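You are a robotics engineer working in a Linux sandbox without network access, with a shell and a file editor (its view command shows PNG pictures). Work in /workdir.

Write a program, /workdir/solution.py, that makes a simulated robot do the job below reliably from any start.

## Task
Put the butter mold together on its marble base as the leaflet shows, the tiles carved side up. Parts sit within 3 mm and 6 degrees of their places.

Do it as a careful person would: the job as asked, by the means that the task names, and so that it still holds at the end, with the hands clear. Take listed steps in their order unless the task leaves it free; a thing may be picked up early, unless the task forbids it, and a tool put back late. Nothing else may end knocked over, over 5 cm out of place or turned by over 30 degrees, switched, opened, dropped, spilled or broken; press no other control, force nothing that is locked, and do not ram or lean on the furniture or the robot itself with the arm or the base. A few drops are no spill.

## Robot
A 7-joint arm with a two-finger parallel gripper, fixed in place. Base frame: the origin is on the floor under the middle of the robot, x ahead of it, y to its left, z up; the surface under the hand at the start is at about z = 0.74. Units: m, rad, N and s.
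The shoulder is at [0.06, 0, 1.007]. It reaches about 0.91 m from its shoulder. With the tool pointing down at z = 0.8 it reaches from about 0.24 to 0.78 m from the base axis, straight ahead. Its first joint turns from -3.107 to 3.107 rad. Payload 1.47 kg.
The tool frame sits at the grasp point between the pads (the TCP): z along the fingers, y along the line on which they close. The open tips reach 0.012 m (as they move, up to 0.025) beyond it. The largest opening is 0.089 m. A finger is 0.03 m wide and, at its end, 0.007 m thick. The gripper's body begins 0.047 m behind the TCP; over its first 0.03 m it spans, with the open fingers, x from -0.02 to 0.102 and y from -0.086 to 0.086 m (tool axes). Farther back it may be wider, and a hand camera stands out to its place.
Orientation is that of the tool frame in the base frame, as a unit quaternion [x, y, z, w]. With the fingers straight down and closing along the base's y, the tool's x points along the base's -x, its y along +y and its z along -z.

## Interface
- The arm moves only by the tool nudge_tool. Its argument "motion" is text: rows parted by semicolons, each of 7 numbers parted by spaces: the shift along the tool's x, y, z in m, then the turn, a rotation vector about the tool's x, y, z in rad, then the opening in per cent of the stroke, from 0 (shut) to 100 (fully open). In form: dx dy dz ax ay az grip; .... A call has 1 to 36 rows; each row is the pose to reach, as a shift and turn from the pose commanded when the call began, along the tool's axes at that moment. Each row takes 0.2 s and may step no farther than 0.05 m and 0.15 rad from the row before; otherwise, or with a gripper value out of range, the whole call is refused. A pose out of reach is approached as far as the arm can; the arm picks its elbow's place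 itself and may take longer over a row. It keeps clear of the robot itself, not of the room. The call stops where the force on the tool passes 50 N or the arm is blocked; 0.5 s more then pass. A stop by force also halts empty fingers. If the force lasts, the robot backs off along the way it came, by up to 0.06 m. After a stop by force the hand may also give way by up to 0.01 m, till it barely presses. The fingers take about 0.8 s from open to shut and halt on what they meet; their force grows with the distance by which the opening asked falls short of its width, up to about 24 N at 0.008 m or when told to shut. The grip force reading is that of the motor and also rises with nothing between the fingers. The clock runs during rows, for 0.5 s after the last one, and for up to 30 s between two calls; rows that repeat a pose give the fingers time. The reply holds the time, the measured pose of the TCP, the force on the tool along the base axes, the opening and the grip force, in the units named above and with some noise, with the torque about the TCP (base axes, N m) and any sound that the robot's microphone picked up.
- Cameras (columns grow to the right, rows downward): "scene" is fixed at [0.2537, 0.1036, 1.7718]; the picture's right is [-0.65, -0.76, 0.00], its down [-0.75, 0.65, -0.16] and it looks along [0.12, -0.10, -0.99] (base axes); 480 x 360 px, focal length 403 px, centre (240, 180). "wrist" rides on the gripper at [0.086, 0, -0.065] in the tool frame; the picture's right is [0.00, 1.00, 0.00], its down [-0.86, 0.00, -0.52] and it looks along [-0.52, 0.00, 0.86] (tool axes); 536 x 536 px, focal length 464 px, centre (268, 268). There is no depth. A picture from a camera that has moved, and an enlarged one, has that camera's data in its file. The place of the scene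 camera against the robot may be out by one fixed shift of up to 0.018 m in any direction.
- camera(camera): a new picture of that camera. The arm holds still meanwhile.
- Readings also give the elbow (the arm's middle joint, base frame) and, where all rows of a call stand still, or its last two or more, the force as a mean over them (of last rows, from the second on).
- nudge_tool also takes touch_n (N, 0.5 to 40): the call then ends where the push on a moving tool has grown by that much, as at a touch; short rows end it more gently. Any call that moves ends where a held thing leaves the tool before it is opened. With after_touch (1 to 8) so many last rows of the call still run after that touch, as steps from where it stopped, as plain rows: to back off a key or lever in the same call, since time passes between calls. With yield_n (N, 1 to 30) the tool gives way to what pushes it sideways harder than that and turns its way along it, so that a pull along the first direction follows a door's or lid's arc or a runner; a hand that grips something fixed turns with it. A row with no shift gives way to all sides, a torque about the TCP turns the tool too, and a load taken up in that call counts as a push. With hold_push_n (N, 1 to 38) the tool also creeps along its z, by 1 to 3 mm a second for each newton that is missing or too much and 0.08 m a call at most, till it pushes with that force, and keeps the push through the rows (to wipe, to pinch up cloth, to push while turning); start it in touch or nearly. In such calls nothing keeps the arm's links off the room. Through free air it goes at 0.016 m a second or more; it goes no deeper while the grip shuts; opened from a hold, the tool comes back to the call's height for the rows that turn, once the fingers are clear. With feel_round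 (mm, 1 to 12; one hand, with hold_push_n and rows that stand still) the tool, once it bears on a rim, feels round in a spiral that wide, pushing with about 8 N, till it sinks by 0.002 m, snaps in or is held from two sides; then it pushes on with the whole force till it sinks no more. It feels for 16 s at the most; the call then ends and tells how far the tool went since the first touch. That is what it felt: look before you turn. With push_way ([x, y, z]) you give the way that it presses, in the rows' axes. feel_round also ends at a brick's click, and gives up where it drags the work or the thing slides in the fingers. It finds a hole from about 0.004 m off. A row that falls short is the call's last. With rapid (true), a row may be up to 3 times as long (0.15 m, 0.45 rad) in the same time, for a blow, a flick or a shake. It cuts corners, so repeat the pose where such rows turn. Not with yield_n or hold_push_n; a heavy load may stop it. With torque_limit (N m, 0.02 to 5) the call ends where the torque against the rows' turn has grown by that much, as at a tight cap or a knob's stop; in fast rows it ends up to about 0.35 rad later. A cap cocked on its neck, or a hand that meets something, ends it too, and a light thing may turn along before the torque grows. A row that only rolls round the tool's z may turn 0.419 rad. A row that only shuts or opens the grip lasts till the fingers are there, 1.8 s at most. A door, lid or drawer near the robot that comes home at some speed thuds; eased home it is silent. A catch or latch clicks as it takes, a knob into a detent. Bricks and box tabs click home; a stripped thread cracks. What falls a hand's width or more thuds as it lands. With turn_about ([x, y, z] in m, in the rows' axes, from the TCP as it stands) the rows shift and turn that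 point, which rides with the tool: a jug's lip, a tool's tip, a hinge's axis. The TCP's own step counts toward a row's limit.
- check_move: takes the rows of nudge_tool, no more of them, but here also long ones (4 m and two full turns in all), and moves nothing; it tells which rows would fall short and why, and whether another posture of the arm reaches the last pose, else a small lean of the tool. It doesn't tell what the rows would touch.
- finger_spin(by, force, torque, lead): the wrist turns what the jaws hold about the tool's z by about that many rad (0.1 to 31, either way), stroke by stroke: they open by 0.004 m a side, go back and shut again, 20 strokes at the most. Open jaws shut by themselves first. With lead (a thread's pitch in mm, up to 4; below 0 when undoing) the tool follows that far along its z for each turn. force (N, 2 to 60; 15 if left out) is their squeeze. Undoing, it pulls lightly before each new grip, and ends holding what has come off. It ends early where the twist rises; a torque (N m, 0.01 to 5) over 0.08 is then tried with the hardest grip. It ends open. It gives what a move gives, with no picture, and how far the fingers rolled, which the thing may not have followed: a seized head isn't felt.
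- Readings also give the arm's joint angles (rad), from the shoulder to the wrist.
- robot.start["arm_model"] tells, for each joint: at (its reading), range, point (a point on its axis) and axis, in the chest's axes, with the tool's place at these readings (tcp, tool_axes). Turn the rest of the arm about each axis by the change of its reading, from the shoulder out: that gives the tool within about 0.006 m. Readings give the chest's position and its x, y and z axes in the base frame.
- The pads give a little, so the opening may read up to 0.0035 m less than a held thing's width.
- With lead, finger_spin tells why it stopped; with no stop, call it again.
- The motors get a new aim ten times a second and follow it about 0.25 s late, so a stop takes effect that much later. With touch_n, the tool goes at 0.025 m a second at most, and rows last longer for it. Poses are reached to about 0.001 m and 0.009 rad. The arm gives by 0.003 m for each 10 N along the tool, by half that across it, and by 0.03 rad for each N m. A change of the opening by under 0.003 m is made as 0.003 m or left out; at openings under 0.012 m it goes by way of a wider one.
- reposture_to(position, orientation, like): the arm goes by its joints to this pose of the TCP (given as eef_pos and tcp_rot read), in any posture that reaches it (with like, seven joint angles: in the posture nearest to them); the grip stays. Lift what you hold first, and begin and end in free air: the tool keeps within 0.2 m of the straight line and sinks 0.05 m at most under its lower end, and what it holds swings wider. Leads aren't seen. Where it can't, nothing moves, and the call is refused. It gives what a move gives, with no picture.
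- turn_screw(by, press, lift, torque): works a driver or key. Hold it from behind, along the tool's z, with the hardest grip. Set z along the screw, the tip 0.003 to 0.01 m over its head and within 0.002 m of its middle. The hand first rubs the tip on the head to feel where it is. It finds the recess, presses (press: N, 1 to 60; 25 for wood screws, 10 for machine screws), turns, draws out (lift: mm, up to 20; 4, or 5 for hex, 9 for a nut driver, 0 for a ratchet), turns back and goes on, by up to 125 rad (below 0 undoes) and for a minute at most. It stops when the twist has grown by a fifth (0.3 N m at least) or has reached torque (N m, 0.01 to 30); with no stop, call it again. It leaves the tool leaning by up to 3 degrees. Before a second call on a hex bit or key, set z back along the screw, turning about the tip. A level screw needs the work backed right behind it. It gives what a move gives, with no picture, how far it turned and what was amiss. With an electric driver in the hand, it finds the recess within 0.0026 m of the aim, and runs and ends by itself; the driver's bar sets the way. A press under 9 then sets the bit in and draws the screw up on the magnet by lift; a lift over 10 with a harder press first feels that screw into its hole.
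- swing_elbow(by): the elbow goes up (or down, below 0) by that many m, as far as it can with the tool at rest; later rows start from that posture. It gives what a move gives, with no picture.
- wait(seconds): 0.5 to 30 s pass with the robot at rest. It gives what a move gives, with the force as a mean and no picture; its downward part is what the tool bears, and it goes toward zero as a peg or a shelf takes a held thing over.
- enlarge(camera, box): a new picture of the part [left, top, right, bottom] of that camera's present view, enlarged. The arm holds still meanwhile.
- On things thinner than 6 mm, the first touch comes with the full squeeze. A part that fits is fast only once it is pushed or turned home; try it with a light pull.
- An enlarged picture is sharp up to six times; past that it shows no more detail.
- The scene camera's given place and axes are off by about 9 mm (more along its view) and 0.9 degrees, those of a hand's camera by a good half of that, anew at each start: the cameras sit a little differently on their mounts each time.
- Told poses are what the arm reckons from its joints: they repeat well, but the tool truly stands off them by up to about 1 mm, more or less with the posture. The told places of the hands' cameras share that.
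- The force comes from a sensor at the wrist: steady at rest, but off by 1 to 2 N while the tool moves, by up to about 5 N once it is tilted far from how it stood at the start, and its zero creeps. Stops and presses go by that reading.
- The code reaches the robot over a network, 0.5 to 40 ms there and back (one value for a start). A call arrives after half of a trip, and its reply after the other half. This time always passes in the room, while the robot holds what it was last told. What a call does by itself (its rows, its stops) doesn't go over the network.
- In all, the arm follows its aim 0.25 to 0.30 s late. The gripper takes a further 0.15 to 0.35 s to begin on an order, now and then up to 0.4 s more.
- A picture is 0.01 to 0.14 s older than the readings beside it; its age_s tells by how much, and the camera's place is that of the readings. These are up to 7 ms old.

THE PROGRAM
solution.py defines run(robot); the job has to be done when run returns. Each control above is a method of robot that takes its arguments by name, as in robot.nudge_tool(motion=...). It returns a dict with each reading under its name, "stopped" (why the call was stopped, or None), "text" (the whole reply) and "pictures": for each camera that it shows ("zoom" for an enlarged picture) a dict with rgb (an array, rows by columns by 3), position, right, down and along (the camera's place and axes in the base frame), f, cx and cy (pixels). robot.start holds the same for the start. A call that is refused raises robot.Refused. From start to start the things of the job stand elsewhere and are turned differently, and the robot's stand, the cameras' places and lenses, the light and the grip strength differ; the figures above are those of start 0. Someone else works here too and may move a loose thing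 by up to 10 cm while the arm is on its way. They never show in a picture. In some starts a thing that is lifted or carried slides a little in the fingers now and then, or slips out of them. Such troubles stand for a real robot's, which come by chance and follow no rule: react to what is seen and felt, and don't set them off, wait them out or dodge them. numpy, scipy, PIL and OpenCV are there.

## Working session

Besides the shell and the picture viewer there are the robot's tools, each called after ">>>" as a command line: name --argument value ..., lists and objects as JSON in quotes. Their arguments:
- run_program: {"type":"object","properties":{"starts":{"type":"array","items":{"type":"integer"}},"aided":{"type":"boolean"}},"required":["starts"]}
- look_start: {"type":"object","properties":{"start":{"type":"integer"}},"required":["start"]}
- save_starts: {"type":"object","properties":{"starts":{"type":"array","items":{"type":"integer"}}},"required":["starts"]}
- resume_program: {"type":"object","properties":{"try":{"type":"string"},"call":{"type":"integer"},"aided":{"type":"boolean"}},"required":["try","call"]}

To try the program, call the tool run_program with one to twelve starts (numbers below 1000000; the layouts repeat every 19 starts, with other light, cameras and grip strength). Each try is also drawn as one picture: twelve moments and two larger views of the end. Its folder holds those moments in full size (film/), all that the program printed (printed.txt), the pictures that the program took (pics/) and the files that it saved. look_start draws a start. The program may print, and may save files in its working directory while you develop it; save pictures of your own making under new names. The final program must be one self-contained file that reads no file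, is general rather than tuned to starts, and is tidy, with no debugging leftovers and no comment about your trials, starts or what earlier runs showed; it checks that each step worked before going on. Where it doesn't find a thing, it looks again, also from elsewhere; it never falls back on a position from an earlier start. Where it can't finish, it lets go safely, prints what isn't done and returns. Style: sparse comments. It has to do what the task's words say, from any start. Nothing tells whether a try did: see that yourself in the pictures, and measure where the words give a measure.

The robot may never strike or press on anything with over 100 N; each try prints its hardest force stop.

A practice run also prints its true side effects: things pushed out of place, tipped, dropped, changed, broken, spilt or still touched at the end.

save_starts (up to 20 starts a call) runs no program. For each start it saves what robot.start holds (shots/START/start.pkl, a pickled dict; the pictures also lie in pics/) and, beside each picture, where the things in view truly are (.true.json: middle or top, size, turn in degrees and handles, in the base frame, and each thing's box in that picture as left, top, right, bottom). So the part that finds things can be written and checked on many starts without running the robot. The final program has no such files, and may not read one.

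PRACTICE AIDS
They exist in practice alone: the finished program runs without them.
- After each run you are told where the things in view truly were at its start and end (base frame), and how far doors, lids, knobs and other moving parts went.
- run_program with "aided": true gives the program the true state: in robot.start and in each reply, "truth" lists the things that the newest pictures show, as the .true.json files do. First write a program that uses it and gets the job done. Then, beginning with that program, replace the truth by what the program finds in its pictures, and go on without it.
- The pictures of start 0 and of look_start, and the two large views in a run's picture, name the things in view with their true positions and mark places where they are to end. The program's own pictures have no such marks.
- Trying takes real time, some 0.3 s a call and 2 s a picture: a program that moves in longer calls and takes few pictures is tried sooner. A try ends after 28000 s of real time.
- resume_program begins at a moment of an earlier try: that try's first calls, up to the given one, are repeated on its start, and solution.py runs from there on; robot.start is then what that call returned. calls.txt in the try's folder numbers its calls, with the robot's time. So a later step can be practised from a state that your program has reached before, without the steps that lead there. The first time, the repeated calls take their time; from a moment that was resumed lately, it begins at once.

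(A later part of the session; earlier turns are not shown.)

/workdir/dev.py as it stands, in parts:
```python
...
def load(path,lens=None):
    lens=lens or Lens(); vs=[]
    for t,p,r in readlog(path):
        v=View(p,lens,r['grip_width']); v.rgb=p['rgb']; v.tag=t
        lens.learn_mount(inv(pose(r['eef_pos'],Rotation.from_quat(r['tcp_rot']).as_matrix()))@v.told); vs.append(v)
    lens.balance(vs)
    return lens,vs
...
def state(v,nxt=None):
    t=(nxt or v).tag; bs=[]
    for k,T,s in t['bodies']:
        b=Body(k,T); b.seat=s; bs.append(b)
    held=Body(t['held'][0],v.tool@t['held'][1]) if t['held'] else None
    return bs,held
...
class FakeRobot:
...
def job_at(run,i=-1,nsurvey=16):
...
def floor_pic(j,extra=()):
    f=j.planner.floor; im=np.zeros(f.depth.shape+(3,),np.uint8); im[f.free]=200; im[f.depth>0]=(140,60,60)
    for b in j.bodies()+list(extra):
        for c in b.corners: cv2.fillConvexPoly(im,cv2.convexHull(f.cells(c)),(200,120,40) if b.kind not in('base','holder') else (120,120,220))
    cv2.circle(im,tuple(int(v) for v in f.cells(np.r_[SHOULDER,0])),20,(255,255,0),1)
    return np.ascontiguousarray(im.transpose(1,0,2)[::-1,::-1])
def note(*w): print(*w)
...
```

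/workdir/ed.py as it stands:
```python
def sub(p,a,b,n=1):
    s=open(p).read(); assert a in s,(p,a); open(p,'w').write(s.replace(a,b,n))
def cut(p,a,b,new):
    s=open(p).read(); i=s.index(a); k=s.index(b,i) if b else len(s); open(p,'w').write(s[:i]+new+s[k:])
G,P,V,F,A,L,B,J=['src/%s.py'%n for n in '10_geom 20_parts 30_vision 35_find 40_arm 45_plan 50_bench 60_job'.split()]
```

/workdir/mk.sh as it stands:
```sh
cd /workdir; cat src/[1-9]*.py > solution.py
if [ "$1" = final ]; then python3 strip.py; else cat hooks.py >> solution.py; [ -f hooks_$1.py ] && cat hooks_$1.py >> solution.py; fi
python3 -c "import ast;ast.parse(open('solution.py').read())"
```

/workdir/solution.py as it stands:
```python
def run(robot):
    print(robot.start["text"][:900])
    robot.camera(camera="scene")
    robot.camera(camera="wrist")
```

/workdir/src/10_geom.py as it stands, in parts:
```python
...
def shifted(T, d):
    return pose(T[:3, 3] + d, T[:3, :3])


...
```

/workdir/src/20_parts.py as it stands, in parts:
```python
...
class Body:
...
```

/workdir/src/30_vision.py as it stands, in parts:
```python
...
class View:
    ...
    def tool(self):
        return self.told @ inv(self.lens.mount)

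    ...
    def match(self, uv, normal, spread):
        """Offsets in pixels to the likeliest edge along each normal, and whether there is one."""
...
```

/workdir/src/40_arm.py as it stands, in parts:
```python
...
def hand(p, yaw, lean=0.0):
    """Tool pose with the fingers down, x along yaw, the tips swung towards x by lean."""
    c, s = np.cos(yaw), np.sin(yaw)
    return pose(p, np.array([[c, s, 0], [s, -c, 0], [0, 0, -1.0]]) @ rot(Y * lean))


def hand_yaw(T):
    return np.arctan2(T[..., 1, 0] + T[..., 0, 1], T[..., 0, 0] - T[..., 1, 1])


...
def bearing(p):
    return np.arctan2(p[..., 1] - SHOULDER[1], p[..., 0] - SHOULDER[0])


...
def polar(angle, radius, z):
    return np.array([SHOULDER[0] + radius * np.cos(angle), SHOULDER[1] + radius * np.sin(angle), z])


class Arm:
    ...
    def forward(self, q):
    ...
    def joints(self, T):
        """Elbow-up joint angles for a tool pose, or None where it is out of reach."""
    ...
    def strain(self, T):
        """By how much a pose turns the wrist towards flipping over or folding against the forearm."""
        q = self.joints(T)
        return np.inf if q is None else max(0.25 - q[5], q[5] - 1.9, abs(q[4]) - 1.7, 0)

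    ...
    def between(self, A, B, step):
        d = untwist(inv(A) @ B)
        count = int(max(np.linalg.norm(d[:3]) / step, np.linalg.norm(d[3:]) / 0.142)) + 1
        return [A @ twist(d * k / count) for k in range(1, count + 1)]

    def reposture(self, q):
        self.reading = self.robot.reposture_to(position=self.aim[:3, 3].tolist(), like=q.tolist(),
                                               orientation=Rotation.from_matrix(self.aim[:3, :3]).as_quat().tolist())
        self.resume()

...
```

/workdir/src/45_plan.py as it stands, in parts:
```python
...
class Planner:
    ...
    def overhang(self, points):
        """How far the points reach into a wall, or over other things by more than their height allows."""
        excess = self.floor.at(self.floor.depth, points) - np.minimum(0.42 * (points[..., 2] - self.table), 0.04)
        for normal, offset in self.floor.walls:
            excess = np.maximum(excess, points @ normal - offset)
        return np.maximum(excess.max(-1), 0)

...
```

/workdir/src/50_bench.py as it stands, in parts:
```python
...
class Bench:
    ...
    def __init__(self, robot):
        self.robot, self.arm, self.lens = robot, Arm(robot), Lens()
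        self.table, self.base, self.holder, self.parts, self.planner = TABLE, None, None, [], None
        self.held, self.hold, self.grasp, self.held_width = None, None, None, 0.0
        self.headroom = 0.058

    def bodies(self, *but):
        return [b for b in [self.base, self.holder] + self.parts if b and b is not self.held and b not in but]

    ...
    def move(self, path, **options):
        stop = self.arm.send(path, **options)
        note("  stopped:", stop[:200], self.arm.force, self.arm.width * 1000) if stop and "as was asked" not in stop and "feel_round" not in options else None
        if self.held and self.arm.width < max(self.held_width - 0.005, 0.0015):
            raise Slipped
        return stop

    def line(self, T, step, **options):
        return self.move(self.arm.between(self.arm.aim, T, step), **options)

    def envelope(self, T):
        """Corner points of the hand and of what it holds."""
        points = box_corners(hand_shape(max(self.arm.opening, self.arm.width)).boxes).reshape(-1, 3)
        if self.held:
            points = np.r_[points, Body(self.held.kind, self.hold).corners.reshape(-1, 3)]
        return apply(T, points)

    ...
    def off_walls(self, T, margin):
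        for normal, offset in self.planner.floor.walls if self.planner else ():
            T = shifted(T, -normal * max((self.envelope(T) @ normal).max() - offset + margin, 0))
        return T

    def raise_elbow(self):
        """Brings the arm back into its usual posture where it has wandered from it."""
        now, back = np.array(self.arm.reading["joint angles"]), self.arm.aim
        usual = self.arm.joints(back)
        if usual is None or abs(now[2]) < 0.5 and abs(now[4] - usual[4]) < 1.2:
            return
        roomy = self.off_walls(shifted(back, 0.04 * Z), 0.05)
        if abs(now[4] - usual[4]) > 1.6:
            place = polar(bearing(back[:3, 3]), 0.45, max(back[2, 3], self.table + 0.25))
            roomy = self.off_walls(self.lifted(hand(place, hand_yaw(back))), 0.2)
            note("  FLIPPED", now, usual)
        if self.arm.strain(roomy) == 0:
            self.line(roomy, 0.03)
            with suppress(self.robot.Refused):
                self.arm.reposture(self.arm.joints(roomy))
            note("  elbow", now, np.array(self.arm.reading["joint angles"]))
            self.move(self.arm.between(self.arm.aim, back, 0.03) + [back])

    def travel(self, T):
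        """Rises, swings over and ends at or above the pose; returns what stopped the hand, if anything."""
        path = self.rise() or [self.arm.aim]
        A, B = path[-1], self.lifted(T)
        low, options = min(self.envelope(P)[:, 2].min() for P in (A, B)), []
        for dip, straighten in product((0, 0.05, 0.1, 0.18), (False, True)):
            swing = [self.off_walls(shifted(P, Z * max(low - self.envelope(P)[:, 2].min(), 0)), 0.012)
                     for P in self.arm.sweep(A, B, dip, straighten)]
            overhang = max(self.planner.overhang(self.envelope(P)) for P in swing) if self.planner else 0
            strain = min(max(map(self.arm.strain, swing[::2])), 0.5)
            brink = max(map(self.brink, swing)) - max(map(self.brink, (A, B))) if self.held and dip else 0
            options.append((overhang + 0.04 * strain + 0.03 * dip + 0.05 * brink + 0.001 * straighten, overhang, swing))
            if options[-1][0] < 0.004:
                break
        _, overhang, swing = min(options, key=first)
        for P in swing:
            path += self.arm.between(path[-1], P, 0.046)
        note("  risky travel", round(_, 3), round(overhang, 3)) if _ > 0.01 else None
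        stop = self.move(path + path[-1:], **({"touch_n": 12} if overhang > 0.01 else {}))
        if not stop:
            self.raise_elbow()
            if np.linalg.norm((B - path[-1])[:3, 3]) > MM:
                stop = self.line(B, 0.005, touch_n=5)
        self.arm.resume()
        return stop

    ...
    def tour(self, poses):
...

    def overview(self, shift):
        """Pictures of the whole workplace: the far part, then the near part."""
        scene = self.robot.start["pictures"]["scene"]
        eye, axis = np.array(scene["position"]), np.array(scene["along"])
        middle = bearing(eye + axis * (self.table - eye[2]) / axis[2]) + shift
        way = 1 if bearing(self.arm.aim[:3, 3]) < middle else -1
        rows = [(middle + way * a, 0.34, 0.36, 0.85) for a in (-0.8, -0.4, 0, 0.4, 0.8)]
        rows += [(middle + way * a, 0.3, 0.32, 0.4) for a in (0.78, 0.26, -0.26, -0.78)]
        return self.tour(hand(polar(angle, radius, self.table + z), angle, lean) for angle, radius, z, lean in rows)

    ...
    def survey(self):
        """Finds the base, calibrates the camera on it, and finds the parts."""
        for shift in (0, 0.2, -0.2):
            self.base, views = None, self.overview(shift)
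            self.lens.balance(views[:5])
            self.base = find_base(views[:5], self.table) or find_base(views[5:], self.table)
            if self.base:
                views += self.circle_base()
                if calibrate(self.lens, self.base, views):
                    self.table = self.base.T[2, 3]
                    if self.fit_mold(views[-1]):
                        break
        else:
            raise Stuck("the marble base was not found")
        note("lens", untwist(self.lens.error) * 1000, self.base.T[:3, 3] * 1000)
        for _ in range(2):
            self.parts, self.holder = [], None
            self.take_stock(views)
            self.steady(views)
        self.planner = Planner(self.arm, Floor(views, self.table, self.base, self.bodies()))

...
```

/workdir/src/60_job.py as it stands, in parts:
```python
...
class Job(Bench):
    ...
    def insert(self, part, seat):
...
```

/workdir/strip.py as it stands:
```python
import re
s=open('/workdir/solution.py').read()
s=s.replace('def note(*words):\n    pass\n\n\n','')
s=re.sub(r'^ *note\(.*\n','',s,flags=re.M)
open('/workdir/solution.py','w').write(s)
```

>>> resume_program --try "028_start132" --call 3

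```text
start 132: the program ran to its end; ended at 11 s after 2 calls; force stops 1, the hardest at 78 N; side effects: none; picture: runs/029_start132/film.png
truly, at the start (base frame, m): marble mold base middle [0.311, 0.38, 0.758], turned -46.0 degrees; carved tile middle [0.377, 0.575, 0.748], turned -136.0 degrees; carved tile middle [0.351, 0.649, 0.748], turned -71.0 degrees; carved tile middle [0.435, 0.455, 0.748], turned 67.0 degrees; grooved side middle [0.168, 0.712, 0.764], turned 123.0 degrees; grooved side middle [0.117, 0.576, 0.764], turned -37.0 degrees; end board middle [0.567, 0.388, 0.769], turned -32.0 degrees; end board middle [0.601, 0.368, 0.769], turned -32.0 degrees; thin divider middle [0.635, 0.347, 0.769], turned -32.0 degrees; thin divider middle [0.669, 0.326, 0.769], turned -32.0 degrees; pinned clamp middle [0.51, 0.264, 0.755], turned 144.0 degrees; pinned clamp middle [0.444, 0.215, 0.755], turned -84.0 degrees; triple presser middle [0.581, 0.149, 0.769], turned -166.0 degrees
truly, at the end (base frame, m): marble mold base middle [0.311, 0.38, 0.758], turned -46.0 degrees; carved tile middle [0.377, 0.575, 0.748], turned -136.0 degrees; carved tile middle [0.351, 0.649, 0.748], turned -71.0 degrees; carved tile middle [0.435, 0.455, 0.748], turned 67.0 degrees; grooved side middle [0.168, 0.712, 0.764], turned 123.0 degrees; grooved side middle [0.117, 0.576, 0.764], turned -37.0 degrees; end board middle [0.567, 0.388, 0.769], turned -32.0 degrees; end board middle [0.601, 0.368, 0.769], turned -32.0 degrees; thin divider middle [0.635, 0.347, 0.769], turned -32.0 degrees; thin divider middle [0.669, 0.326, 0.769], turned -32.0 degrees; pinned clamp middle [0.51, 0.264, 0.755], turned 144.0 degrees; pinned clamp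 middle [0.444, 0.215, 0.755], turned -84.0 degrees; triple presser middle [0.581, 0.149, 0.769], turned -166.0 degrees
time: 10.6
eef_pos: [0.3783, -0.0749, 1.1286]
tcp_rot: [0.904, -0.237, 0.022, -0.354]
force: [-5.3, 6.1, 2.6]
torque: [-0.48, -0.34, -0.12]
grip_width: 0.0887
finger_force: 0.0
joint angles: [1.393, 0.595, -2.449, 2.049, 0.906, 2.082, -0.489]
elbow: [0.1161, 0.123, 1.2721]
chest position: [-0.0002, 0.0001, 1.007]
chest axes: [[1.0, -0.0002, 0.0002], [0.0002, 1.0, -0.0004], [-0.0002, 0.0004, 1.0]]
stops so far: 1, the hardest at 78 N
stopped: the force on the tool passed its limit at 78 N (the readings are from after the stop); the commanded pose is now the measured one
```

```bash
cd /workdir && cat > /tmp/a.py <<'E'
exec(open('dev.py').read())
import glob,re
rows=[]
arm=None
for r in sorted(glob.glob('runs/02[2-8]_*')):
    try: calls=[l.split() for l in open(r+'/calls.txt') if re.match(r'\d+ ',l)]; notes=open(r+'/notes.txt').read().split('\n')
    except Exception: continue
    if arm is None and glob.glob(r+'/start.pkl'): arm=Arm(FakeRobot(pickle.load(open(r+'/start.pkl','rb'))))
    dur=[float(c[1])-float(p[1]) for p,c in zip(calls,calls[1:]) if c[3]=='reposture_to']
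    el=[[np.array(x.split(),float) for x in re.findall(r'\[([^\]]*)\]',l)[1:]] for l in notes if ' elbow ' in l]
    if len(dur)!=len(el): 
        el=[e for e in el if np.abs(e[0]-e[1]).max()>0.25]
    if len(dur)!=len(el): print('skip',r,len(dur),len(el)); continue
    rows+=[(d,e[0],e[1],r) for d,e in zip(dur,el)]
print(len(rows))
for d,a,b,r in sorted(rows,key=lambda r:-r[0])[:14]:
    Ts=[arm.forward(a+(b-a)*u)[0] for u in np.linspace(0,1,9)]
    print(round(d,1),a,b,'dev %.0f'%(1000*max(np.linalg.norm((T-Ts[0])[:3,3]) for T in Ts)),r[5:])
D=np.array([(d,np.abs(a-b).max(),max(np.linalg.norm((arm.forward(a+(b-a)*u)[0]-arm.forward(a)[0])[:3,3]) for u in (.25,.5,.75))*1000,a[3]) for d,a,b,r in rows])
print(np.percentile(D,[5,50,90,97,100],axis=0))
for r in sorted(glob.glob('runs/02[2-7]_*')):
    n=open(r+'/notes.txt').read().split('\n') if glob.glob(r+'/notes.txt') else []
    print(*[n[i+1][:50]+'\n' for i,l in enumerate(n) if 'REFUSED' in l][:1],end='')
E
python3 /tmp/a.py
```

```text
skip runs/024_start102 5 1
skip runs/028_start131 2 3
248
5.6 [-1.2 -1.5  0.6  2.7  1.2  1.3 -0.9] [-0.1 -1.1 -0.   2.7  0.   0.7 -0. ] dev 59 025_start109
5.2 [ 2.1  1.8 -2.6  2.7  1.4  1.8 -1. ] [ 0.5 -1.1  0.   2.7  0.   0.7 -0. ] dev 354 028_start132
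4.1 [-1.2 -1.5  0.6  2.7  1.2  1.2 -0.9] [-0.1 -1.1 -0.   2.7 -0.   0.7  0. ] dev 51 026_start84
4.1 [-1.2 -1.5  0.5  2.7  1.2  1.2 -0.8] [-0.2 -1.1  0.   2.7 -0.   0.7  0. ] dev 39 025_start120
3.9 [-1.2 -1.5  0.6  2.7  1.2  1.3 -0.9] [-0.1 -1.1  0.   2.7 -0.   0.7  0. ] dev 59 023_start101
3.6 [-2.5 -0.3  2.5  2.   0.2  0.9 -1.6] [ 0.1  0.2  0.   1.9  0.   1.  -1.5] dev 157 023_start101
3.6 [-1.2 -1.5  0.6  2.7  1.2  1.3 -0.9] [-0.1 -1.1  0.   2.7  0.   0.7 -0. ] dev 59 023_start103
2.8 [ 2.  -0.9 -1.4  2.  -0.7  1.4 -1.5] [ 0.3 -0.  -0.1  1.9  0.2  1.3 -2.2] dev 168 027_start119
2.7 [ 1.8 -1.  -1.3  2.  -0.8  1.5 -1.4] [ 0.1 -0.1 -0.1  2.   0.2  1.3 -2.2] dev 159 025_start108
2.7 [ 1.9 -1.  -1.3  2.  -0.8  1.5 -1.4] [ 0.2 -0.1 -0.   2.   0.2  1.3 -2.2] dev 165 027_start121
2.6 [ 1.6 -1.1 -1.2  2.2 -0.8  1.5 -1.4] [-0.1 -0.2 -0.   2.1  0.2  1.3 -2.2] dev 151 027_start122
2.6 [ 1.7 -1.  -1.2  2.1 -0.7  1.5 -1.4] [ 0.1 -0.2 -0.   2.1  0.2  1.3 -2.2] dev 127 027_start123
2.6 [ 1.6 -1.  -1.2  2.1 -0.8  1.5 -1.4] [-0.  -0.2 -0.   2.1  0.2  1.3 -2.2] dev 132 023_start95
2.6 [ 1.6 -1.  -1.2  2.2 -0.7  1.5 -1.4] [-0.  -0.2 -0.   2.1  0.2  1.3 -2.2] dev 130 027_start114
[[  1.3    0.3   20.45   1.4 ]
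 [  1.5    0.6   45.4    2.1 ]
 [  2.2    1.2   71.86   2.5 ]
 [  2.76   1.6  128.45   2.7 ]
 [  5.6    2.9  354.13   2.8 ]]
[18]   elbow [ 0.2 -1.4 -0.5  2.8 -1.1  1.1  0.8] 
[68]   elbow [-0.  -1.2 -0.5  2.6 -0.7  1.3  0.6] 
[116]   elbow [-0.4 -1.4 -0.5  2.8 -1.1  1.1  0.8]
[7]   elbow [ 0.  -1.2 -0.5  2.6 -0.7  1.4  0.7] [
[0]   elbow [-1.3 -1.3  0.5  2.8  1.   1.  -0.7] [
[77]   elbow [-1.4 -1.   0.5  2.7  0.6  1.4  1.3] 
[7]   elbow [ 0.  -1.2 -0.5  2.6 -0.7  1.4  0.7] [
[7]   elbow [-0.  -1.2 -0.5  2.6 -0.7  1.4  0.7] [
```

```bash
cd /workdir && cat > /tmp/e.py <<'E'
import sys; sys.path.insert(0,'/workdir')
from ed import *
cut(B,"    def raise_elbow(self):","    def travel(self, T):",'''    def in_the_open(self, roll):
        """A pose high over the middle of the workplace, far from the walls."""
        return hand(polar(self.middle, 0.4, self.table + 0.33), self.middle - roll)

    def raise_elbow(self):
        """Brings the arm back into its usual posture; a large change swings the hand wide and is made in the open."""
        now, back = np.array(self.arm.reading["joint angles"]), self.arm.aim
        usual = self.arm.joints(back)
        if usual is None:
            return
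        if np.abs(now - usual).max() > 1.3:
            roomy = self.in_the_open(np.clip(usual[6], -2.5, 2.5))
            note("  WIDE", now, usual)
        elif abs(now[2]) > 0.5 and usual[3] < 2.5:
            roomy = self.off_walls(shifted(back, 0.04 * Z), 0.08)
        else:
            return
        if self.arm.strain(roomy) == 0:
            self.line(roomy, 0.03)
            with suppress(self.robot.Refused):
                self.arm.reposture(self.arm.joints(roomy))
            note("  elbow", now, np.array(self.arm.reading["joint angles"]), self.arm.reading["stopped"] or "")
            self.move(self.arm.between(self.arm.aim, back, 0.03) + [back])

''')
sub(B,'''        self.headroom = 0.058
''','''        self.headroom = 0.058
        eye, axis = (np.array(robot.start["pictures"]["scene"][key]) for key in ("position", "along"))
        self.middle = bearing(eye + axis * (self.table - eye[2]) / axis[2])
''')
cut(B,"    def overview(self, shift):","        return self.tour(hand(polar(angle",'''    def overview(self, shift=0.0, fan=1.0):
        """Pictures of the whole workplace: the far part, then the near part."""
        middle = self.middle + shift
        way = fan if bearing(self.arm.aim[:3, 3]) < middle else -fan
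        rows = [(middle + way * a, 0.34, 0.36, 0.85) for a in (-0.8, -0.4, 0, 0.4, 0.8)]
        rows += [(middle + way * a, 0.3, 0.32, 0.4) for a in (0.78, 0.26, -0.26, -0.78)]
''')
sub(B,'''        for shift in (0, 0.2, -0.2):
            self.base, views = None, self.overview(shift)
''','''        self.line(self.in_the_open(bearing(self.arm.aim[:3, 3]) - hand_yaw(self.arm.aim)), 0.04)
        self.travel(self.in_the_open(0))
        for fan in (1, 0.75, 0.5):
            self.base, views = None, self.overview(fan=fan)
''')
E
python3 /tmp/e.py; sh mk.sh; cat > /tmp/a.py <<'E'
exec(open('dev.py').read())
import glob
for r in sorted(glob.glob('runs/02[578]_*'))[::2]:
    j,vs=job_at(r[5:],16); j.held=None
    st=pickle.load(open(r+'/start.pkl','rb')); a=Arm(FakeRobot(st))
    H=j.in_the_open(bearing(a.aim[:3,3])-hand_yaw(a.aim))
    n,o=j.planner.floor.walls[0]
    print(r[5:],'start %d'%(1000*((j.envelope(a.aim)@n).max()-o)),'line %d'%max(1000*((j.envelope(T)@n).max()-o) for T in a.between(a.aim,H,.04)),'open %d'%(1000*(H[:3,3]@n-o)),a.joints(j.in_the_open(0)), a.strain(j.in_the_open(2.5)))
j,vs=job_at('028_start127',36); i=36
k,h=vs[i+1].tag['held']; bs,_=state(vs[i+1]); j.parts=[b for b in bs if b.kind not in('base','holder')]; j.held=Body(k,vs[i].tool@h); j.hold=h; j.arm.opening=0
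for w in (0,.01,.02,.03,.05):
    T=shifted(j.arm.aim,-w*j.planner.floor.front[0]+0.014*Z); print(w,j.arm.strain(T),j.planner.overhang(j.envelope(T)))
Image.fromarray(floor_pic(j)).save('v/b.png')
E
python3 /tmp/a.py
```

```text
025_start106 start -186 line -215 open -403 [ 0.61 -0.27  0.    2.02  0.    1.38 -0.  ] 0
025_start108 start -211 line -240 open -415 [-0.12 -0.27  0.    2.02  0.    1.39  0.  ] 0
025_start110 start -184 line -219 open -467 [ 1.03 -0.27  0.    2.03  0.    1.38 -0.  ] 0
025_start112 start -507 line -327 open -389 [ 0.95 -0.27  0.    2.02  0.    1.39  0.  ] 0
025_start120 start -338 line -349 open -435 [-0.19 -0.27  0.    2.03 -0.    1.38 -0.  ] 0
027_start115 start -93 line -128 open -445 [ 0.98 -0.27  0.    2.03 -0.    1.38 -0.  ] 0
027_start117 start -477 line -365 open -438 [ 0.83 -0.27  0.    2.03 -0.    1.38  0.  ] 0
027_start119 start -140 line -175 open -443 [ 0.2  -0.27  0.    2.02  0.    1.39  0.  ] 0
027_start122 start -175 line -202 open -397 [-0.16 -0.27  0.    2.02 -0.    1.39 -0.  ] 0
028_start124 start -500 line -304 open -384 [-0.46 -0.27  0.    2.02  0.    1.38 -0.  ] 0
028_start126 start -83 line -120 open -417 [ 0.9  -0.27  0.    2.02  0.    1.39 -0.  ] 0
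028_start128 start -478 line -387 open -473 [-0.09 -0.27  0.    2.02 -0.    1.38  0.  ] 0
028_start130 start -221 line -250 open -413 [ 0.77 -0.27  0.    2.02 -0.    1.38 -0.  ] 0
028_start132 start 6 line -28 open -421 [ 0.92 -0.27  0.    2.02  0.    1.38 -0.  ] 0
0 0 0.0
0.01 0 0.0
0.02 0 0.001441167230546072
0.03 0 0.00942876658478339
0.05 0 0.011795745529678641
```

View /workdir/v/b.png

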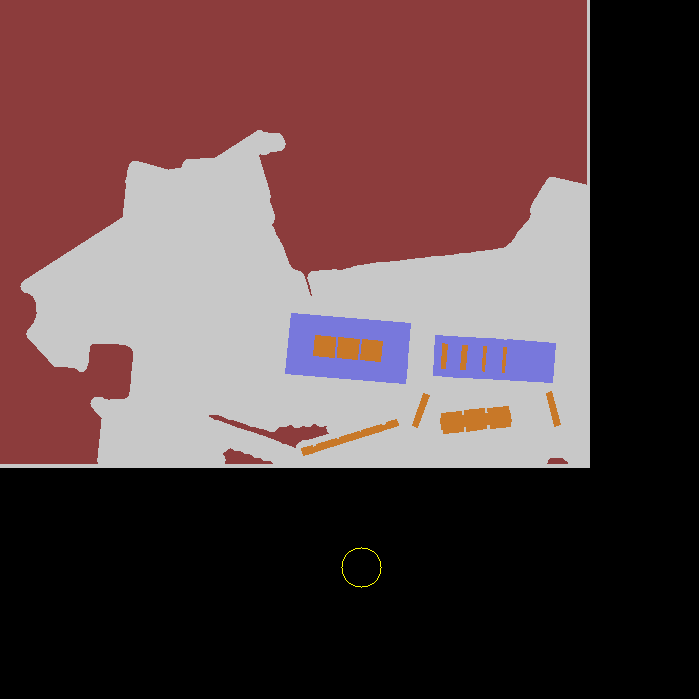

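>>> run_program --starts '[132,133,134,135,136,139,141,147,151]'

```text
start 132: the program ran to its end; ended at 487 s after 258 calls; force stops 0; side effects: none; picture: runs/030_start132/film.png
truly, at the start (base frame, m): marble mold base middle [0.311, 0.38, 0.758], turned -46.0 degrees; carved tile middle [0.377, 0.575, 0.748], turned -136.0 degrees; carved tile middle [0.351, 0.649, 0.748], turned -71.0 degrees; carved tile middle [0.435, 0.455, 0.748], turned 67.0 degrees; grooved side middle [0.168, 0.712, 0.764], turned 123.0 degrees; grooved side middle [0.117, 0.576, 0.764], turned -37.0 degrees; end board middle [0.567, 0.388, 0.769], turned -32.0 degrees; end board middle [0.601, 0.368, 0.769], turned -32.0 degrees; thin divider middle [0.635, 0.347, 0.769], turned -32.0 degrees; thin divider middle [0.669, 0.326, 0.769], turned -32.0 degrees; pinned clamp middle [0.51, 0.264, 0.755], turned 144.0 degrees; pinned clamp middle [0.444, 0.215, 0.755], turned -84.0 degrees; triple presser middle [0.581, 0.149, 0.769], turned -166.0 degrees
truly, at the end (base frame, m): marble mold base middle [0.311, 0.38, 0.758], turned -46.0 degrees; grooved side middle [0.331, 0.399, 0.786], turned -46.0 degrees; grooved side middle [0.291, 0.361, 0.786], turned 134.0 degrees; end board middle [0.261, 0.433, 0.786], turned -46.0 degrees; end board middle [0.361, 0.328, 0.786], turned -46.0 degrees; thin divider middle [0.295, 0.397, 0.786], turned -46.0 degrees; thin divider middle [0.327, 0.363, 0.786], turned -46.0 degrees; pinned clamp middle [0.25, 0.445, 0.807], turned 134.0 degrees; pinned clamp middle [0.372, 0.316, 0.807], turned -46.0 degrees; triple presser middle [0.311, 0.381, 0.804], turned -46.0 degrees; leaflet middle [0.622, 0.641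, 0.873], turned -49.0 degrees; slotted holder middle [0.652, 0.336, 0.748], turned -32.0 degrees
truly, parts that move: red mailer right inner wall turns from 90 (shut) to 0 (open) degrees: 0 at the start, 0 to 0 on the way, 0 at the end

start 133: the program ran to its end; ended at 724 s after 312 calls; force stops 0; side effects: none; picture: runs/030_start133/film.png
truly, at the start (base frame, m): marble mold base middle [0.471, 0.005, 0.758], turned -94.0 degrees; carved tile middle [0.552, -0.173, 0.748], turned 75.0 degrees; carved tile middle [0.481, 0.208, 0.748], turned 116.0 degrees; carved tile middle [0.63, -0.015, 0.748], turned 13.0 degrees; grooved side middle [0.368, 0.326, 0.764], turned -80.0 degrees; grooved side middle [0.304, 0.261, 0.764], turned 84.0 degrees; end board middle [0.448, -0.19, 0.769], turned -112.0 degrees; end board middle [0.434, -0.227, 0.769], turned -112.0 degrees; thin divider middle [0.419, -0.264, 0.769], turned -112.0 degrees; thin divider middle [0.404, -0.301, 0.769], turned -112.0 degrees; pinned clamp middle [0.359, -0.06, 0.755], turned -175.0 degrees; pinned clamp middle [0.631, -0.238, 0.755], turned -146.0 degrees; triple presser middle [0.305, 0.037, 0.769], turned 95.0 degrees; slotted holder middle [0.412, -0.283, 0.748], turned -112.0 degrees; leaflet middle [0.776, 0.037, 0.873], turned -92.0 degrees
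truly, at the end (base frame, m): marble mold base middle [0.471, 0.005, 0.758], turned -94.0 degrees; grooved side middle [0.499, 0.003, 0.786], turned -94.0 degrees; grooved side middle [0.444, 0.006, 0.786], turned 87.0 degrees; end board middle [0.467, -0.068, 0.786], turned -93.0 degrees; end board middle [0.476, 0.077, 0.786], turned -93.0 degrees; thin divider middle [0.47, -0.019, 0.786], turned -94.0 degrees; thin divider middle [0.473, 0.028, 0.786], turned -94.0 degrees; pinned clamp middle [0.477, 0.094, 0.807], turned 87.0 degrees; pinned clamp middle [0.466, -0.084, 0.807], turned -93.0 degrees; triple presser middle [0.472, 0.005, 0.804], turned 87.0 degrees; leaflet middle [0.776, 0.037, 0.873], turned -92.0 degrees; slotted holder middle [0.412, -0.283, 0.748], turned -112.0 degrees

start 134: the program ran to its end; ended at 415 s after 216 calls; force stops 0; side effects: none; picture: runs/030_start134/film.png
truly, at the start (base frame, m): marble mold base middle [0.327, 0.444, 0.758], turned -55.0 degrees; carved tile middle [0.186, 0.396, 0.748], turned -129.0 degrees; carved tile middle [0.169, 0.634, 0.748], turned 51.0 degrees; carved tile middle [0.261, 0.681, 0.748], turned 175.0 degrees; grooved side middle [0.446, 0.536, 0.764], turned -54.0 degrees; grooved side middle [0.046, 0.674, 0.764], turned 63.0 degrees; end board middle [0.49, 0.346, 0.769], turned -41.0 degrees; end board middle [0.52, 0.32, 0.769], turned -41.0 degrees; thin divider middle [0.551, 0.293, 0.769], turned -41.0 degrees; thin divider middle [0.581, 0.267, 0.769], turned -41.0 degrees; pinned clamp middle [0.69, 0.339, 0.755], turned 40.0 degrees; pinned clamp middle [0.265, 0.313, 0.755], turned -170.0 degrees; triple presser middle [0.553, 0.087, 0.769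], turned -101.0 degrees; slotted holder middle [0.566, 0.28, 0.748], turned -41.0 degrees
truly, at the end (base frame, m): marble mold base middle [0.327, 0.444, 0.758], turned -55.0 degrees; grooved side middle [0.35, 0.46, 0.786], turned -55.0 degrees; grooved side middle [0.305, 0.428, 0.786], turned 125.0 degrees; end board middle [0.286, 0.503, 0.786], turned -55.0 degrees; end board middle [0.369, 0.384, 0.786], turned -55.0 degrees; thin divider middle [0.314, 0.463, 0.786], turned -55.0 degrees; thin divider middle [0.341, 0.424, 0.786], turned -55.0 degrees; pinned clamp middle [0.379, 0.371, 0.807], turned -55.0 degrees; pinned clamp middle [0.276, 0.517, 0.807], turned 125.0 degrees; triple presser middle [0.327, 0.444, 0.804], turned -55.0 degrees; leaflet middle [0.694, 0.561, 0.873], turned -43.0 degrees; slotted holder middle [0.565, 0.28, 0.748], turned -41.0 degrees
truly, parts that move: red mailer right inner wall turns from 90 (shut) to 0 (open) degrees: 0 at the start, 0 to 0 on the way, 0 at the end; red mailer right lid wing turns from 90 (shut) to 0 (open) degrees: 0 at the start, 0 to 0 on the way, 0 at the end

start 135: the program ran to its end; ended at 450 s after 228 calls; force stops 0; side effects: none; picture: runs/030_start135/film.png
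truly, at the start (base frame, m): marble mold base middle [0.354, 0.524, 0.758], turned -139.0 degrees; carved tile middle [0.56, 0.407, 0.748], turned -129.0 degrees; carved tile middle [0.128, 0.467, 0.748], turned -35.0 degrees; carved tile middle [0.202, 0.56, 0.748], turned 161.0 degrees; grooved side middle [0.249, 0.342, 0.764], turned 117.0 degrees; grooved side middle [0.159, 0.732, 0.764], turned -87.0 degrees; end board middle [0.493, 0.32, 0.769], turned -38.0 degrees; end board middle [0.525, 0.296, 0.769], turned -38.0 degrees; thin divider middle [0.556, 0.271, 0.769], turned -38.0 degrees; thin divider middle [0.588, 0.247, 0.769], turned -38.0 degrees; pinned clamp middle [0.709, 0.301, 0.755], turned 74.0 degrees; pinned clamp middle [0.638, 0.132, 0.755], turned 69.0 degrees; triple presser middle [0.518, 0.116, 0.769], turned -18.0 degrees
truly, at the end (base frame, m): marble mold base middle [0.354, 0.524, 0.758], turned -139.0 degrees; grooved side middle [0.336, 0.545, 0.786], turned 41.0 degrees; grooved side middle [0.373, 0.504, 0.786], turned -139.0 degrees; end board middle [0.3, 0.476, 0.786], turned 41.0 degrees; end board middle [0.409, 0.572, 0.786], turned 41.0 degrees; thin divider middle [0.337, 0.509, 0.786], turned 41.0 degrees; thin divider middle [0.372, 0.54, 0.786], turned 41.0 degrees; pinned clamp middle [0.422, 0.583, 0.807], turned 41.0 degrees; pinned clamp middle [0.288, 0.466, 0.807], turned 41.0 degrees; triple presser middle [0.355, 0.525, 0.804], turned 41.0 degrees; leaflet middle [0.513, 0.713, 0.873], turned -46.0 degrees

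start 136: the program ran to its end; ended at 539 s after 266 calls; force stops 0; side effects: none; picture: runs/030_start136/film.png
truly, at the start (base frame, m): marble mold base middle [0.368, 0.403, 0.758], turned -41.0 degrees; carved tile middle [0.464, 0.48, 0.748], turned 73.0 degrees; carved tile middle [0.323, 0.68, 0.748], turned 53.0 degrees; carved tile middle [0.167, 0.385, 0.748], turned -56.0 degrees; grooved side middle [0.197, 0.608, 0.764], turned 70.0 degrees; grooved side middle [0.164, 0.458, 0.764], turned 138.0 degrees; end board middle [0.537, 0.268, 0.769], turned -48.0 degrees; end board middle [0.564, 0.238, 0.769], turned -48.0 degrees; thin divider middle [0.591, 0.209, 0.769], turned -48.0 degrees; thin divider middle [0.617, 0.179, 0.769], turned -48.0 degrees; pinned clamp middle [0.471, 0.077, 0.755], turned -138.0 degrees; pinned clamp middle [0.516, 0.147, 0.755], turned -106.0 degrees; triple presser middle [0.354, 0.239, 0.769], turned 138.0 degrees; slotted holder middle [0.604, 0.194, 0.748], turned -48.0 degrees
truly, at the end (base frame, m): marble mold base middle [0.368, 0.403, 0.758], turned -41.0 degrees; grooved side middle [0.386, 0.424, 0.786], turned -41.0 degrees; grooved side middle [0.35, 0.382, 0.786], turned 139.0 degrees; end board middle [0.313, 0.45, 0.786], turned -41.0 degrees; end board middle [0.423, 0.355, 0.786], turned -41.0 degrees; thin divider middle [0.386, 0.388, 0.786], turned -41.0 degrees; thin divider middle [0.351, 0.418, 0.786], turned -41.0 degrees; pinned clamp middle [0.301, 0.461, 0.807], turned 139.0 degrees; pinned clamp middle [0.435, 0.344, 0.807], turned -41.0 degrees; triple presser middle [0.369, 0.403, 0.804], turned 139.0 degrees; leaflet middle [0.683, 0.521, 0.873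], turned -40.0 degrees; slotted holder middle [0.604, 0.194, 0.748], turned -48.0 degrees
truly, parts that move: red mailer right inner wall turns from 90 (shut) to 0 (open) degrees: 0 at the start, 0 to 0 on the way, 0 at the end; red mailer right wall top turns from 90 (shut) to 0 (open) degrees: 0 at the start, 0 to 0 on the way, 0 at the end

start 139: the program ran to its end; ended at 478 s after 248 calls; force stops 0; side effects: none; picture: runs/030_start139/film.png
truly, at the start (base frame, m): marble mold base middle [0.432, -0.059, 0.758], turned -64.0 degrees; carved tile middle [0.625, 0.048, 0.748], turned 8.0 degrees; carved tile middle [0.537, 0.275, 0.748], turned 70.0 degrees; carved tile middle [0.559, 0.192, 0.748], turned -89.0 degrees; grooved side middle [0.41, 0.145, 0.764], turned -176.0 degrees; grooved side middle [0.375, 0.29, 0.764], turned 93.0 degrees; end board middle [0.538, -0.271, 0.769], turned -92.0 degrees; end board middle [0.537, -0.311, 0.769], turned -92.0 degrees; thin divider middle [0.535, -0.351, 0.769], turned -92.0 degrees; thin divider middle [0.534, -0.391, 0.769], turned -92.0 degrees; pinned clamp middle [0.348, -0.291, 0.755], turned 164.0 degrees; pinned clamp middle [0.59, -0.146, 0.755], turned 75.0 degrees; triple presser middle [0.36, -0.424, 0.769], turned 163.0 degrees
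truly, at the end (base frame, m): marble mold base middle [0.432, -0.059, 0.758], turned -64.0 degrees; grooved side middle [0.407, -0.071, 0.786], turned 116.0 degrees; grooved side middle [0.457, -0.047, 0.786], turned -64.0 degrees; end board middle [0.464, -0.124, 0.786], turned -64.0 degrees; end board middle [0.4, 0.006, 0.786], turned -64.0 degrees; thin divider middle [0.443, -0.08, 0.786], turned -64.0 degrees; thin divider middle [0.422, -0.038, 0.786], turned -64.0 degrees; pinned clamp middle [0.393, 0.021, 0.807], turned 116.0 degrees; pinned clamp middle [0.471, -0.139, 0.807], turned 116.0 degrees; triple presser middle [0.433, -0.059, 0.804], turned 116.0 degrees; leaflet middle [0.793, -0.017, 0.873], turned -84.0 degrees; slotted holder middle [0.535, -0.371, 0.748], turned -92.0 degrees

start 141: the program ran to its end; ended at 435 s after 226 calls; force stops 0; side effects: none; picture: runs/030_start141/film.png
truly, at the start (base frame, m): marble mold base middle [0.47, -0.01, 0.758], turned -90.0 degrees; carved tile middle [0.576, 0.284, 0.748], turned -2.0 degrees; carved tile middle [0.583, 0.035, 0.748], turned -126.0 degrees; carved tile middle [0.596, -0.055, 0.748], turned -9.0 degrees; grooved side middle [0.431, 0.296, 0.764], turned 78.0 degrees; grooved side middle [0.338, 0.232, 0.764], turned -100.0 degrees; end board middle [0.484, -0.201, 0.769], turned -90.0 degrees; end board middle [0.484, -0.241, 0.769], turned -90.0 degrees; thin divider middle [0.484, -0.281, 0.769], turned -90.0 degrees; thin divider middle [0.485, -0.321, 0.769], turned -90.0 degrees; pinned clamp middle [0.331, -0.213, 0.755], turned 161.0 degrees; pinned clamp middle [0.598, -0.209, 0.755], turned -67.0 degrees; triple presser middle [0.337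, -0.046, 0.769], turned 126.0 degrees; leaflet middle [0.752, 0.051, 0.873], turned -87.0 degrees; slotted holder middle [0.484, -0.301, 0.748], turned -90.0 degrees
truly, at the end (base frame, m): marble mold base middle [0.47, -0.01, 0.758], turned -90.0 degrees; grooved side middle [0.497, -0.01, 0.786], turned -90.0 degrees; grooved side middle [0.442, -0.01, 0.786], turned 90.0 degrees; end board middle [0.47, 0.063, 0.786], turned -90.0 degrees; end board middle [0.47, -0.082, 0.786], turned -90.0 degrees; thin divider middle [0.47, 0.014, 0.786], turned -90.0 degrees; thin divider middle [0.47, -0.033, 0.786], turned -90.0 degrees; pinned clamp middle [0.47, 0.079, 0.807], turned 90.0 degrees; pinned clamp middle [0.47, -0.099, 0.807], turned -90.0 degrees; triple presser middle [0.47, -0.01, 0.804], turned 90.0 degrees; leaflet middle [0.752, 0.051, 0.873], turned -87.0 degrees; slotted holder middle [0.484, -0.301, 0.748], turned -90.0 degrees

start 147: the program ran to its end; ended at 482 s after 237 calls; force stops 0; side effects: none; picture: runs/030_start147/film.png
truly, at the start (base frame, m): marble mold base middle [0.465, -0.052, 0.758], turned -80.0 degrees; carved tile middle [0.597, -0.129, 0.748], turned -29.0 degrees; carved tile middle [0.584, 0.103, 0.748], turned 84.0 degrees; carved tile middle [0.52, 0.17, 0.748], turned -168.0 degrees; grooved side middle [0.428, 0.215, 0.764], turned 90.0 degrees; grooved side middle [0.327, 0.088, 0.764], turned 82.0 degrees; end board middle [0.508, -0.233, 0.769], turned -95.0 degrees; end board middle [0.504, -0.273, 0.769], turned -95.0 degrees; thin divider middle [0.501, -0.313, 0.769], turned -95.0 degrees; thin divider middle [0.497, -0.352, 0.769], turned -95.0 degrees; pinned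 clamp middle [0.621, -0.319, 0.755], turned 112.0 degrees; pinned clamp middle [0.709, -0.332, 0.755], turned 157.0 degrees; triple presser middle [0.354, -0.301, 0.769], turned 144.0 degrees; slotted holder middle [0.499, -0.332, 0.748], turned -95.0 degrees
truly, at the end (base frame, m): marble mold base middle [0.466, -0.052, 0.758], turned -80.0 degrees; grooved side middle [0.493, -0.048, 0.786], turned -80.0 degrees; grooved side middle [0.438, -0.057, 0.786], turned 100.0 degrees; end board middle [0.454, 0.019, 0.786], turned -80.0 degrees; end board middle [0.478, -0.123, 0.786], turned -80.0 degrees; thin divider middle [0.47, -0.075, 0.786], turned -80.0 degrees; thin divider middle [0.462, -0.029, 0.786], turned -80.0 degrees; pinned clamp middle [0.481, -0.14, 0.807], turned 100.0 degrees; pinned clamp middle [0.45, 0.035, 0.807], turned -81.0 degrees; triple presser middle [0.466, -0.052, 0.804], turned 100.0 degrees; leaflet middle [0.798, -0.038, 0.873], turned -97.0 degrees; slotted holder middle [0.499, -0.333, 0.748], turned -95.0 degrees

start 151: the program ran to its end; ended at 655 s after 309 calls; force stops 0; side effects: none; picture: runs/030_start151/film.png
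truly, at the start (base frame, m): marble mold base middle [0.311, 0.38, 0.758], turned -46.0 degrees; carved tile middle [0.377, 0.575, 0.748], turned -136.0 degrees; carved tile middle [0.351, 0.649, 0.748], turned -71.0 degrees; carved tile middle [0.435, 0.455, 0.748], turned 67.0 degrees; grooved side middle [0.168, 0.712, 0.764], turned 123.0 degrees; grooved side middle [0.117, 0.576, 0.764], turned -37.0 degrees; end board middle [0.567, 0.388, 0.769], turned -32.0 degrees; end board middle [0.601, 0.368, 0.769], turned -32.0 degrees; thin divider middle [0.635, 0.347, 0.769], turned -32.0 degrees; thin divider middle [0.669, 0.326, 0.769], turned -32.0 degrees; pinned clamp middle [0.51, 0.264, 0.755], turned 144.0 degrees; pinned clamp middle [0.444, 0.215, 0.755], turned -84.0 degrees; triple presser middle [0.581, 0.149, 0.769], turned -166.0 degrees
truly, at the end (base frame, m): marble mold base middle [0.311, 0.38, 0.758], turned -46.0 degrees; grooved side middle [0.331, 0.399, 0.786], turned 134.0 degrees; grooved side middle [0.291, 0.361, 0.786], turned 134.0 degrees; end board middle [0.261, 0.433, 0.786], turned -46.0 degrees; end board middle [0.361, 0.327, 0.786], turned -46.0 degrees; thin divider middle [0.295, 0.397, 0.786], turned -46.0 degrees; thin divider middle [0.327, 0.363, 0.786], turned -46.0 degrees; pinned clamp middle [0.249, 0.445, 0.807], turned 134.0 degrees; pinned clamp middle [0.372, 0.315, 0.807], turned -46.0 degrees; triple presser middle [0.311, 0.38, 0.804], turned -46.0 degrees; leaflet middle [0.622, 0.641, 0.873], turned -49.0 degrees; slotted holder middle [0.651, 0.336, 0.748], turned -32.0 degrees
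truly, parts that move: red mailer right inner wall turns from 90 (shut) to 0 (open) degrees: 0 at the start, 0 to 0 on the way, 0 at the end; red mailer right wall top turns from 90 (shut) to 0 (open) degrees: 0 at the start, 0 to 0 on the way, 0 at the end
```

```bash
cd /workdir && N=14 python3 sm.py 030 | grep -v inland | cut -c1-220; grep -c WIDE runs/030*/notes.txt; grep -h -A1 WIDE runs/030*/notes.txt | cut -c1-160 | head -30
```

```text
== 030_start134 takes 12 felt til elbow 2 seen 0.76 pinch 0.79 seat 0.81 multi 0 wall 760 MB308 
    [8] WIDE [ 3. -1. -1.5 1.7 -0.8 1.5 -1.5] [ 1. 0.2 0. 1.8 0.2 1.3 -2.2]
== 030_start141 takes 12 felt til,sid elbow 6 seen 0.79 pinch 0.59 seat 0.82 multi 0 wall 776 MB342 
    [-1] risky travel 0.02 0
    [-1] WIDE [ 2.1 0.4 -2.3 2. 0.3 1.4 -0.3] [-0.1 -0.3 0. 2. 0. 1.4 -0. ]
    [8] WIDE [ 1.6 -1. -1.3 2.1 -0.7 1.4 -1.5] [-0.1 -0.1 0. 2.2 0.2 1.2 -2.2]
    tile[18] SLID
    tile[28] hold 0.18 0.15 wide [ 0.3 -0.1 -3.2 -0.2 19.9 -0.4] 0.86 0.89
    tile[28] SLID
    side[34] hold 0.23 0.07 wide [-0.1 -0. -5.5 0.1 -1.3 -1.6] 0.71 0.59
    side[34] SLID
== 030_start135 takes 12 felt til,div,cla elbow 1 seen 0.75 pinch 0.42 seat 0.86 multi 0 mold 0.71 wall 818 MB341 
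    [38] side [159.8 733.1 763.3] seat 1 cost 0.5 lean 15 > 15 +z +z w13 t 202.5
    side[40] pinch 12.7 [-0. -0.1 0.2 0.1 0.3 1.8] 0.42 100
== 030_start132 takes 13 felt til,sid,div elbow 8 seen 0.67 pinch 0.71 seat 0.85 multi 0 mold 0.76 wall 866 MB310 
    [-1] WIDE [ 2. 1.5 -2.3 1.9 1.1 2.3 -1. ] [ 0.9 -0.3 0. 2. 0. 1.4 -0. ]
    [8] WIDE [-0.4 -0.2 1.4 2.1 -0. 1.2 2.1] [ 1. -0. 0. 2.1 -0.2 1.2 2.2]
    tile[29] SLID
    divider[56] seen [-1. 0.6 -0.5 -0.1 3.2 6.8] 0.67
    [60] found divider [635. 349. 768.9] up [ 0. -0. 1.] 0.97
    divider[64] hold 0.49 0.41 wide [ 0.4 -0. -5.7 0.1 0.2 0. ] 0.91 0.85
    divider[64] SLID
== 030_start139 takes 12 felt sid,div elbow 5 seen 0.76 pinch 0.59 seat 0.74 multi 3 mold 0.62 wall 832 MB313 
== 030_start147 takes 13 felt til,sid,cla elbow 4 seen 0.6 pinch 0.59 seat 0.88 multi 0 mold 0.5 wall 860 MB316 
    [8] WIDE [ 1.5 -1.1 -1.2 2.1 -0.8 1.5 -1.4] [-0.1 -0.2 0. 2.2 0.2 1.2 -2.2]
    [11] stopped: stopped in row 9: the arm was blocked (arm near the robot's body); the commanded pose is now the measured one [1. 0.5 0.9] 88.7
    clamp[64] seen [ 0. -0. -0.5 -0.2 0.1 2.6] 0.6
    [68] found clamp [ 619.9 -318.8 755. ] up [-0. -0. 1.] 0.92
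    clamp[69] seen [-3. 0.5 -1. 0.1 -0.6 8.5] 0.61
    clamp[70] pinch 12.0 [ 2.5 -0.3 1. 0.1 3.7 -2.7] 0.78 87
== 030_start136 takes 14 felt til,div,div seen 0.72 pinch 0.52 elbow 4 seat 0.8 multi 1 wall 894 MB350 
    tile[17] stopped: stopped in row 5: the held thing left the tool; the commanded pose is now the measured one [ 0.2 -0.4 0.5] 17.3
    [20] found tile [464.6 480.3 748.2] up [ 0. -0. 1.] 1.01
    tile[28] hold 0.14 0.16 wide [ 0.5 0.2 -4.8 -0.2 -9.7 -0.3] 0.94 0.95
    tile[28] SLID
    [31] tile [324.4 681.1 748. ] seat 2 cost 1.4 lean 15 > 15 +z +z w41 t 172.3
    divider[68] stopped: stopped in row 5: the held thing left the tool; the commanded pose is now the measured one [ 0.3 -0.3 -0.1] 0.0
    [72] found divider [613.9 174.9 769.6] up [0. 0. 1.] 0.95
    clamp[82] hold 0.38 0.29 wide [-0.1 -0. -4.5 -0.6 -8.7 0.3] 0.87 0.86
    clamp[82] SLID
== 030_start151 takes 16 felt end,div,div elbow 8 seen 0.72 pinch 0.6 seat 0.83 multi 1 wall 1043 MB315 
    side[39] stopped: stopped in row 12: the held thing left the tool; the commanded pose is now the measured one [-0.2 0. 0.2] 0.0
    [43] found side [218.2 664.2 763.8] up [ 0. -0. 1.] 0.95
    side[45] stopped: stopped in row 15: the held thing left the tool; the commanded pose is now the measured one [0. 0.1 0.4] 0.0
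    [49] found side [293.4 551.4 757.3] up [-0. 0.9 0.5] 0.89
    [49] side [293.4 551.4 757.3] seat None cost 11.7 lean -15 > 75 +y +x w48 t 285.8
    [52] side [181.5 550.6 838.6] seat None cost 3.6 lean -30 > 60 +x +z w13 t 342.4
    clamp[96] SLID
== 030_start133 takes 16 felt div,div,pre elbow 4 seen 0.6 pinch 0.6 seat 0.59 multi 3 mold 0.65 wall 1163 MB357 
    tile[24] SLID
    divider[66] hold 0.67 0.58 wide [ 2. 0.1 3.6 0.2 -0.1 0.2] 0.9 0.91
    [72] found clamp [358.9 -60. 755.4] up [0. 0. 1.] 0.93
    clamp[73] seen [ 0.2 -0. -0.4 0.1 -0.1 -0.3] 0.6
    presser[90] stopped: stopped in row 9: the held thing left the tool; the commanded pose is now the measured one [ 0.6 0.1 -0.5] 0.0
    [94] found presser [348.4 37.6 769.6] up [-0. -0. 1.] 0.9
    presser[96] stopped: stopped in row 1: the held thing left the tool; the commanded pose is now the measured one [ 0.6 0. -0.1] 0.0
    [100] found presser [382.6 32. 769.5] up [ 0. -0. 1.] 0.9
    presser[102] stopped: stopped in row 7: the held thing left the tool; the commanded pose is now the measured one [ 0.6 0. -0.5] 0.0
runs/030_start132/notes.txt:2
runs/030_start133/notes.txt:0
runs/030_start134/notes.txt:1
runs/030_start135/notes.txt:0
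runs/030_start136/notes.txt:0
runs/030_start139/notes.txt:0
runs/030_start141/notes.txt:2
runs/030_start147/notes.txt:1
runs/030_start151/notes.txt:0
[-1]   WIDE [ 2.   1.5 -2.3  1.9  1.1  2.3 -1. ] [ 0.9 -0.3  0.   2.   0.   1.4 -0. ]
[-1]   elbow [ 2.   1.5 -2.3  1.9  1.1  2.3 -1. ] [ 0.9 -0.3  0.   2.   0.   1.4 -0. ] 
[8]   WIDE [-0.4 -0.2  1.4  2.1 -0.   1.2  2.1] [ 1.  -0.   0.   2.1 -0.2  1.2  2.2]
[8]   elbow [-0.4 -0.2  1.4  2.1 -0.   1.2  2.1] [ 0.9 -0.3  0.   2.   0.   1.4  2.2] 
--
[8]   WIDE [ 3.  -1.  -1.5  1.7 -0.8  1.5 -1.5] [ 1.   0.2  0.   1.8  0.2  1.3 -2.2]
[8]   elbow [ 3.  -1.  -1.5  1.7 -0.8  1.5 -1.5] [ 1.  -0.3  0.   2.   0.   1.4 -2.2] 
--
[-1]   WIDE [ 2.1  0.4 -2.3  2.   0.3  1.4 -0.3] [-0.1 -0.3  0.   2.   0.   1.4 -0. ]
[-1]   elbow [ 2.1  0.4 -2.3  2.   0.3  1.4 -0.3] [-0.1 -0.3  0.   2.   0.   1.4  0. ] 
[8]   WIDE [ 1.6 -1.  -1.3  2.1 -0.7  1.4 -1.5] [-0.1 -0.1  0.   2.2  0.2  1.2 -2.2]
[8]   elbow [ 1.6 -1.  -1.3  2.1 -0.7  1.4 -1.5] [-0.  -0.3 -0.   2.  -0.   1.4 -2.2] 
--
[8]   WIDE [ 1.5 -1.1 -1.2  2.1 -0.8  1.5 -1.4] [-0.1 -0.2  0.   2.2  0.2  1.2 -2.2]
[8]   elbow [ 1.5 -1.1 -1.2  2.1 -0.8  1.5 -1.4] [-0.2 -0.3 -0.   2.  -0.   1.4 -2.2] 
```

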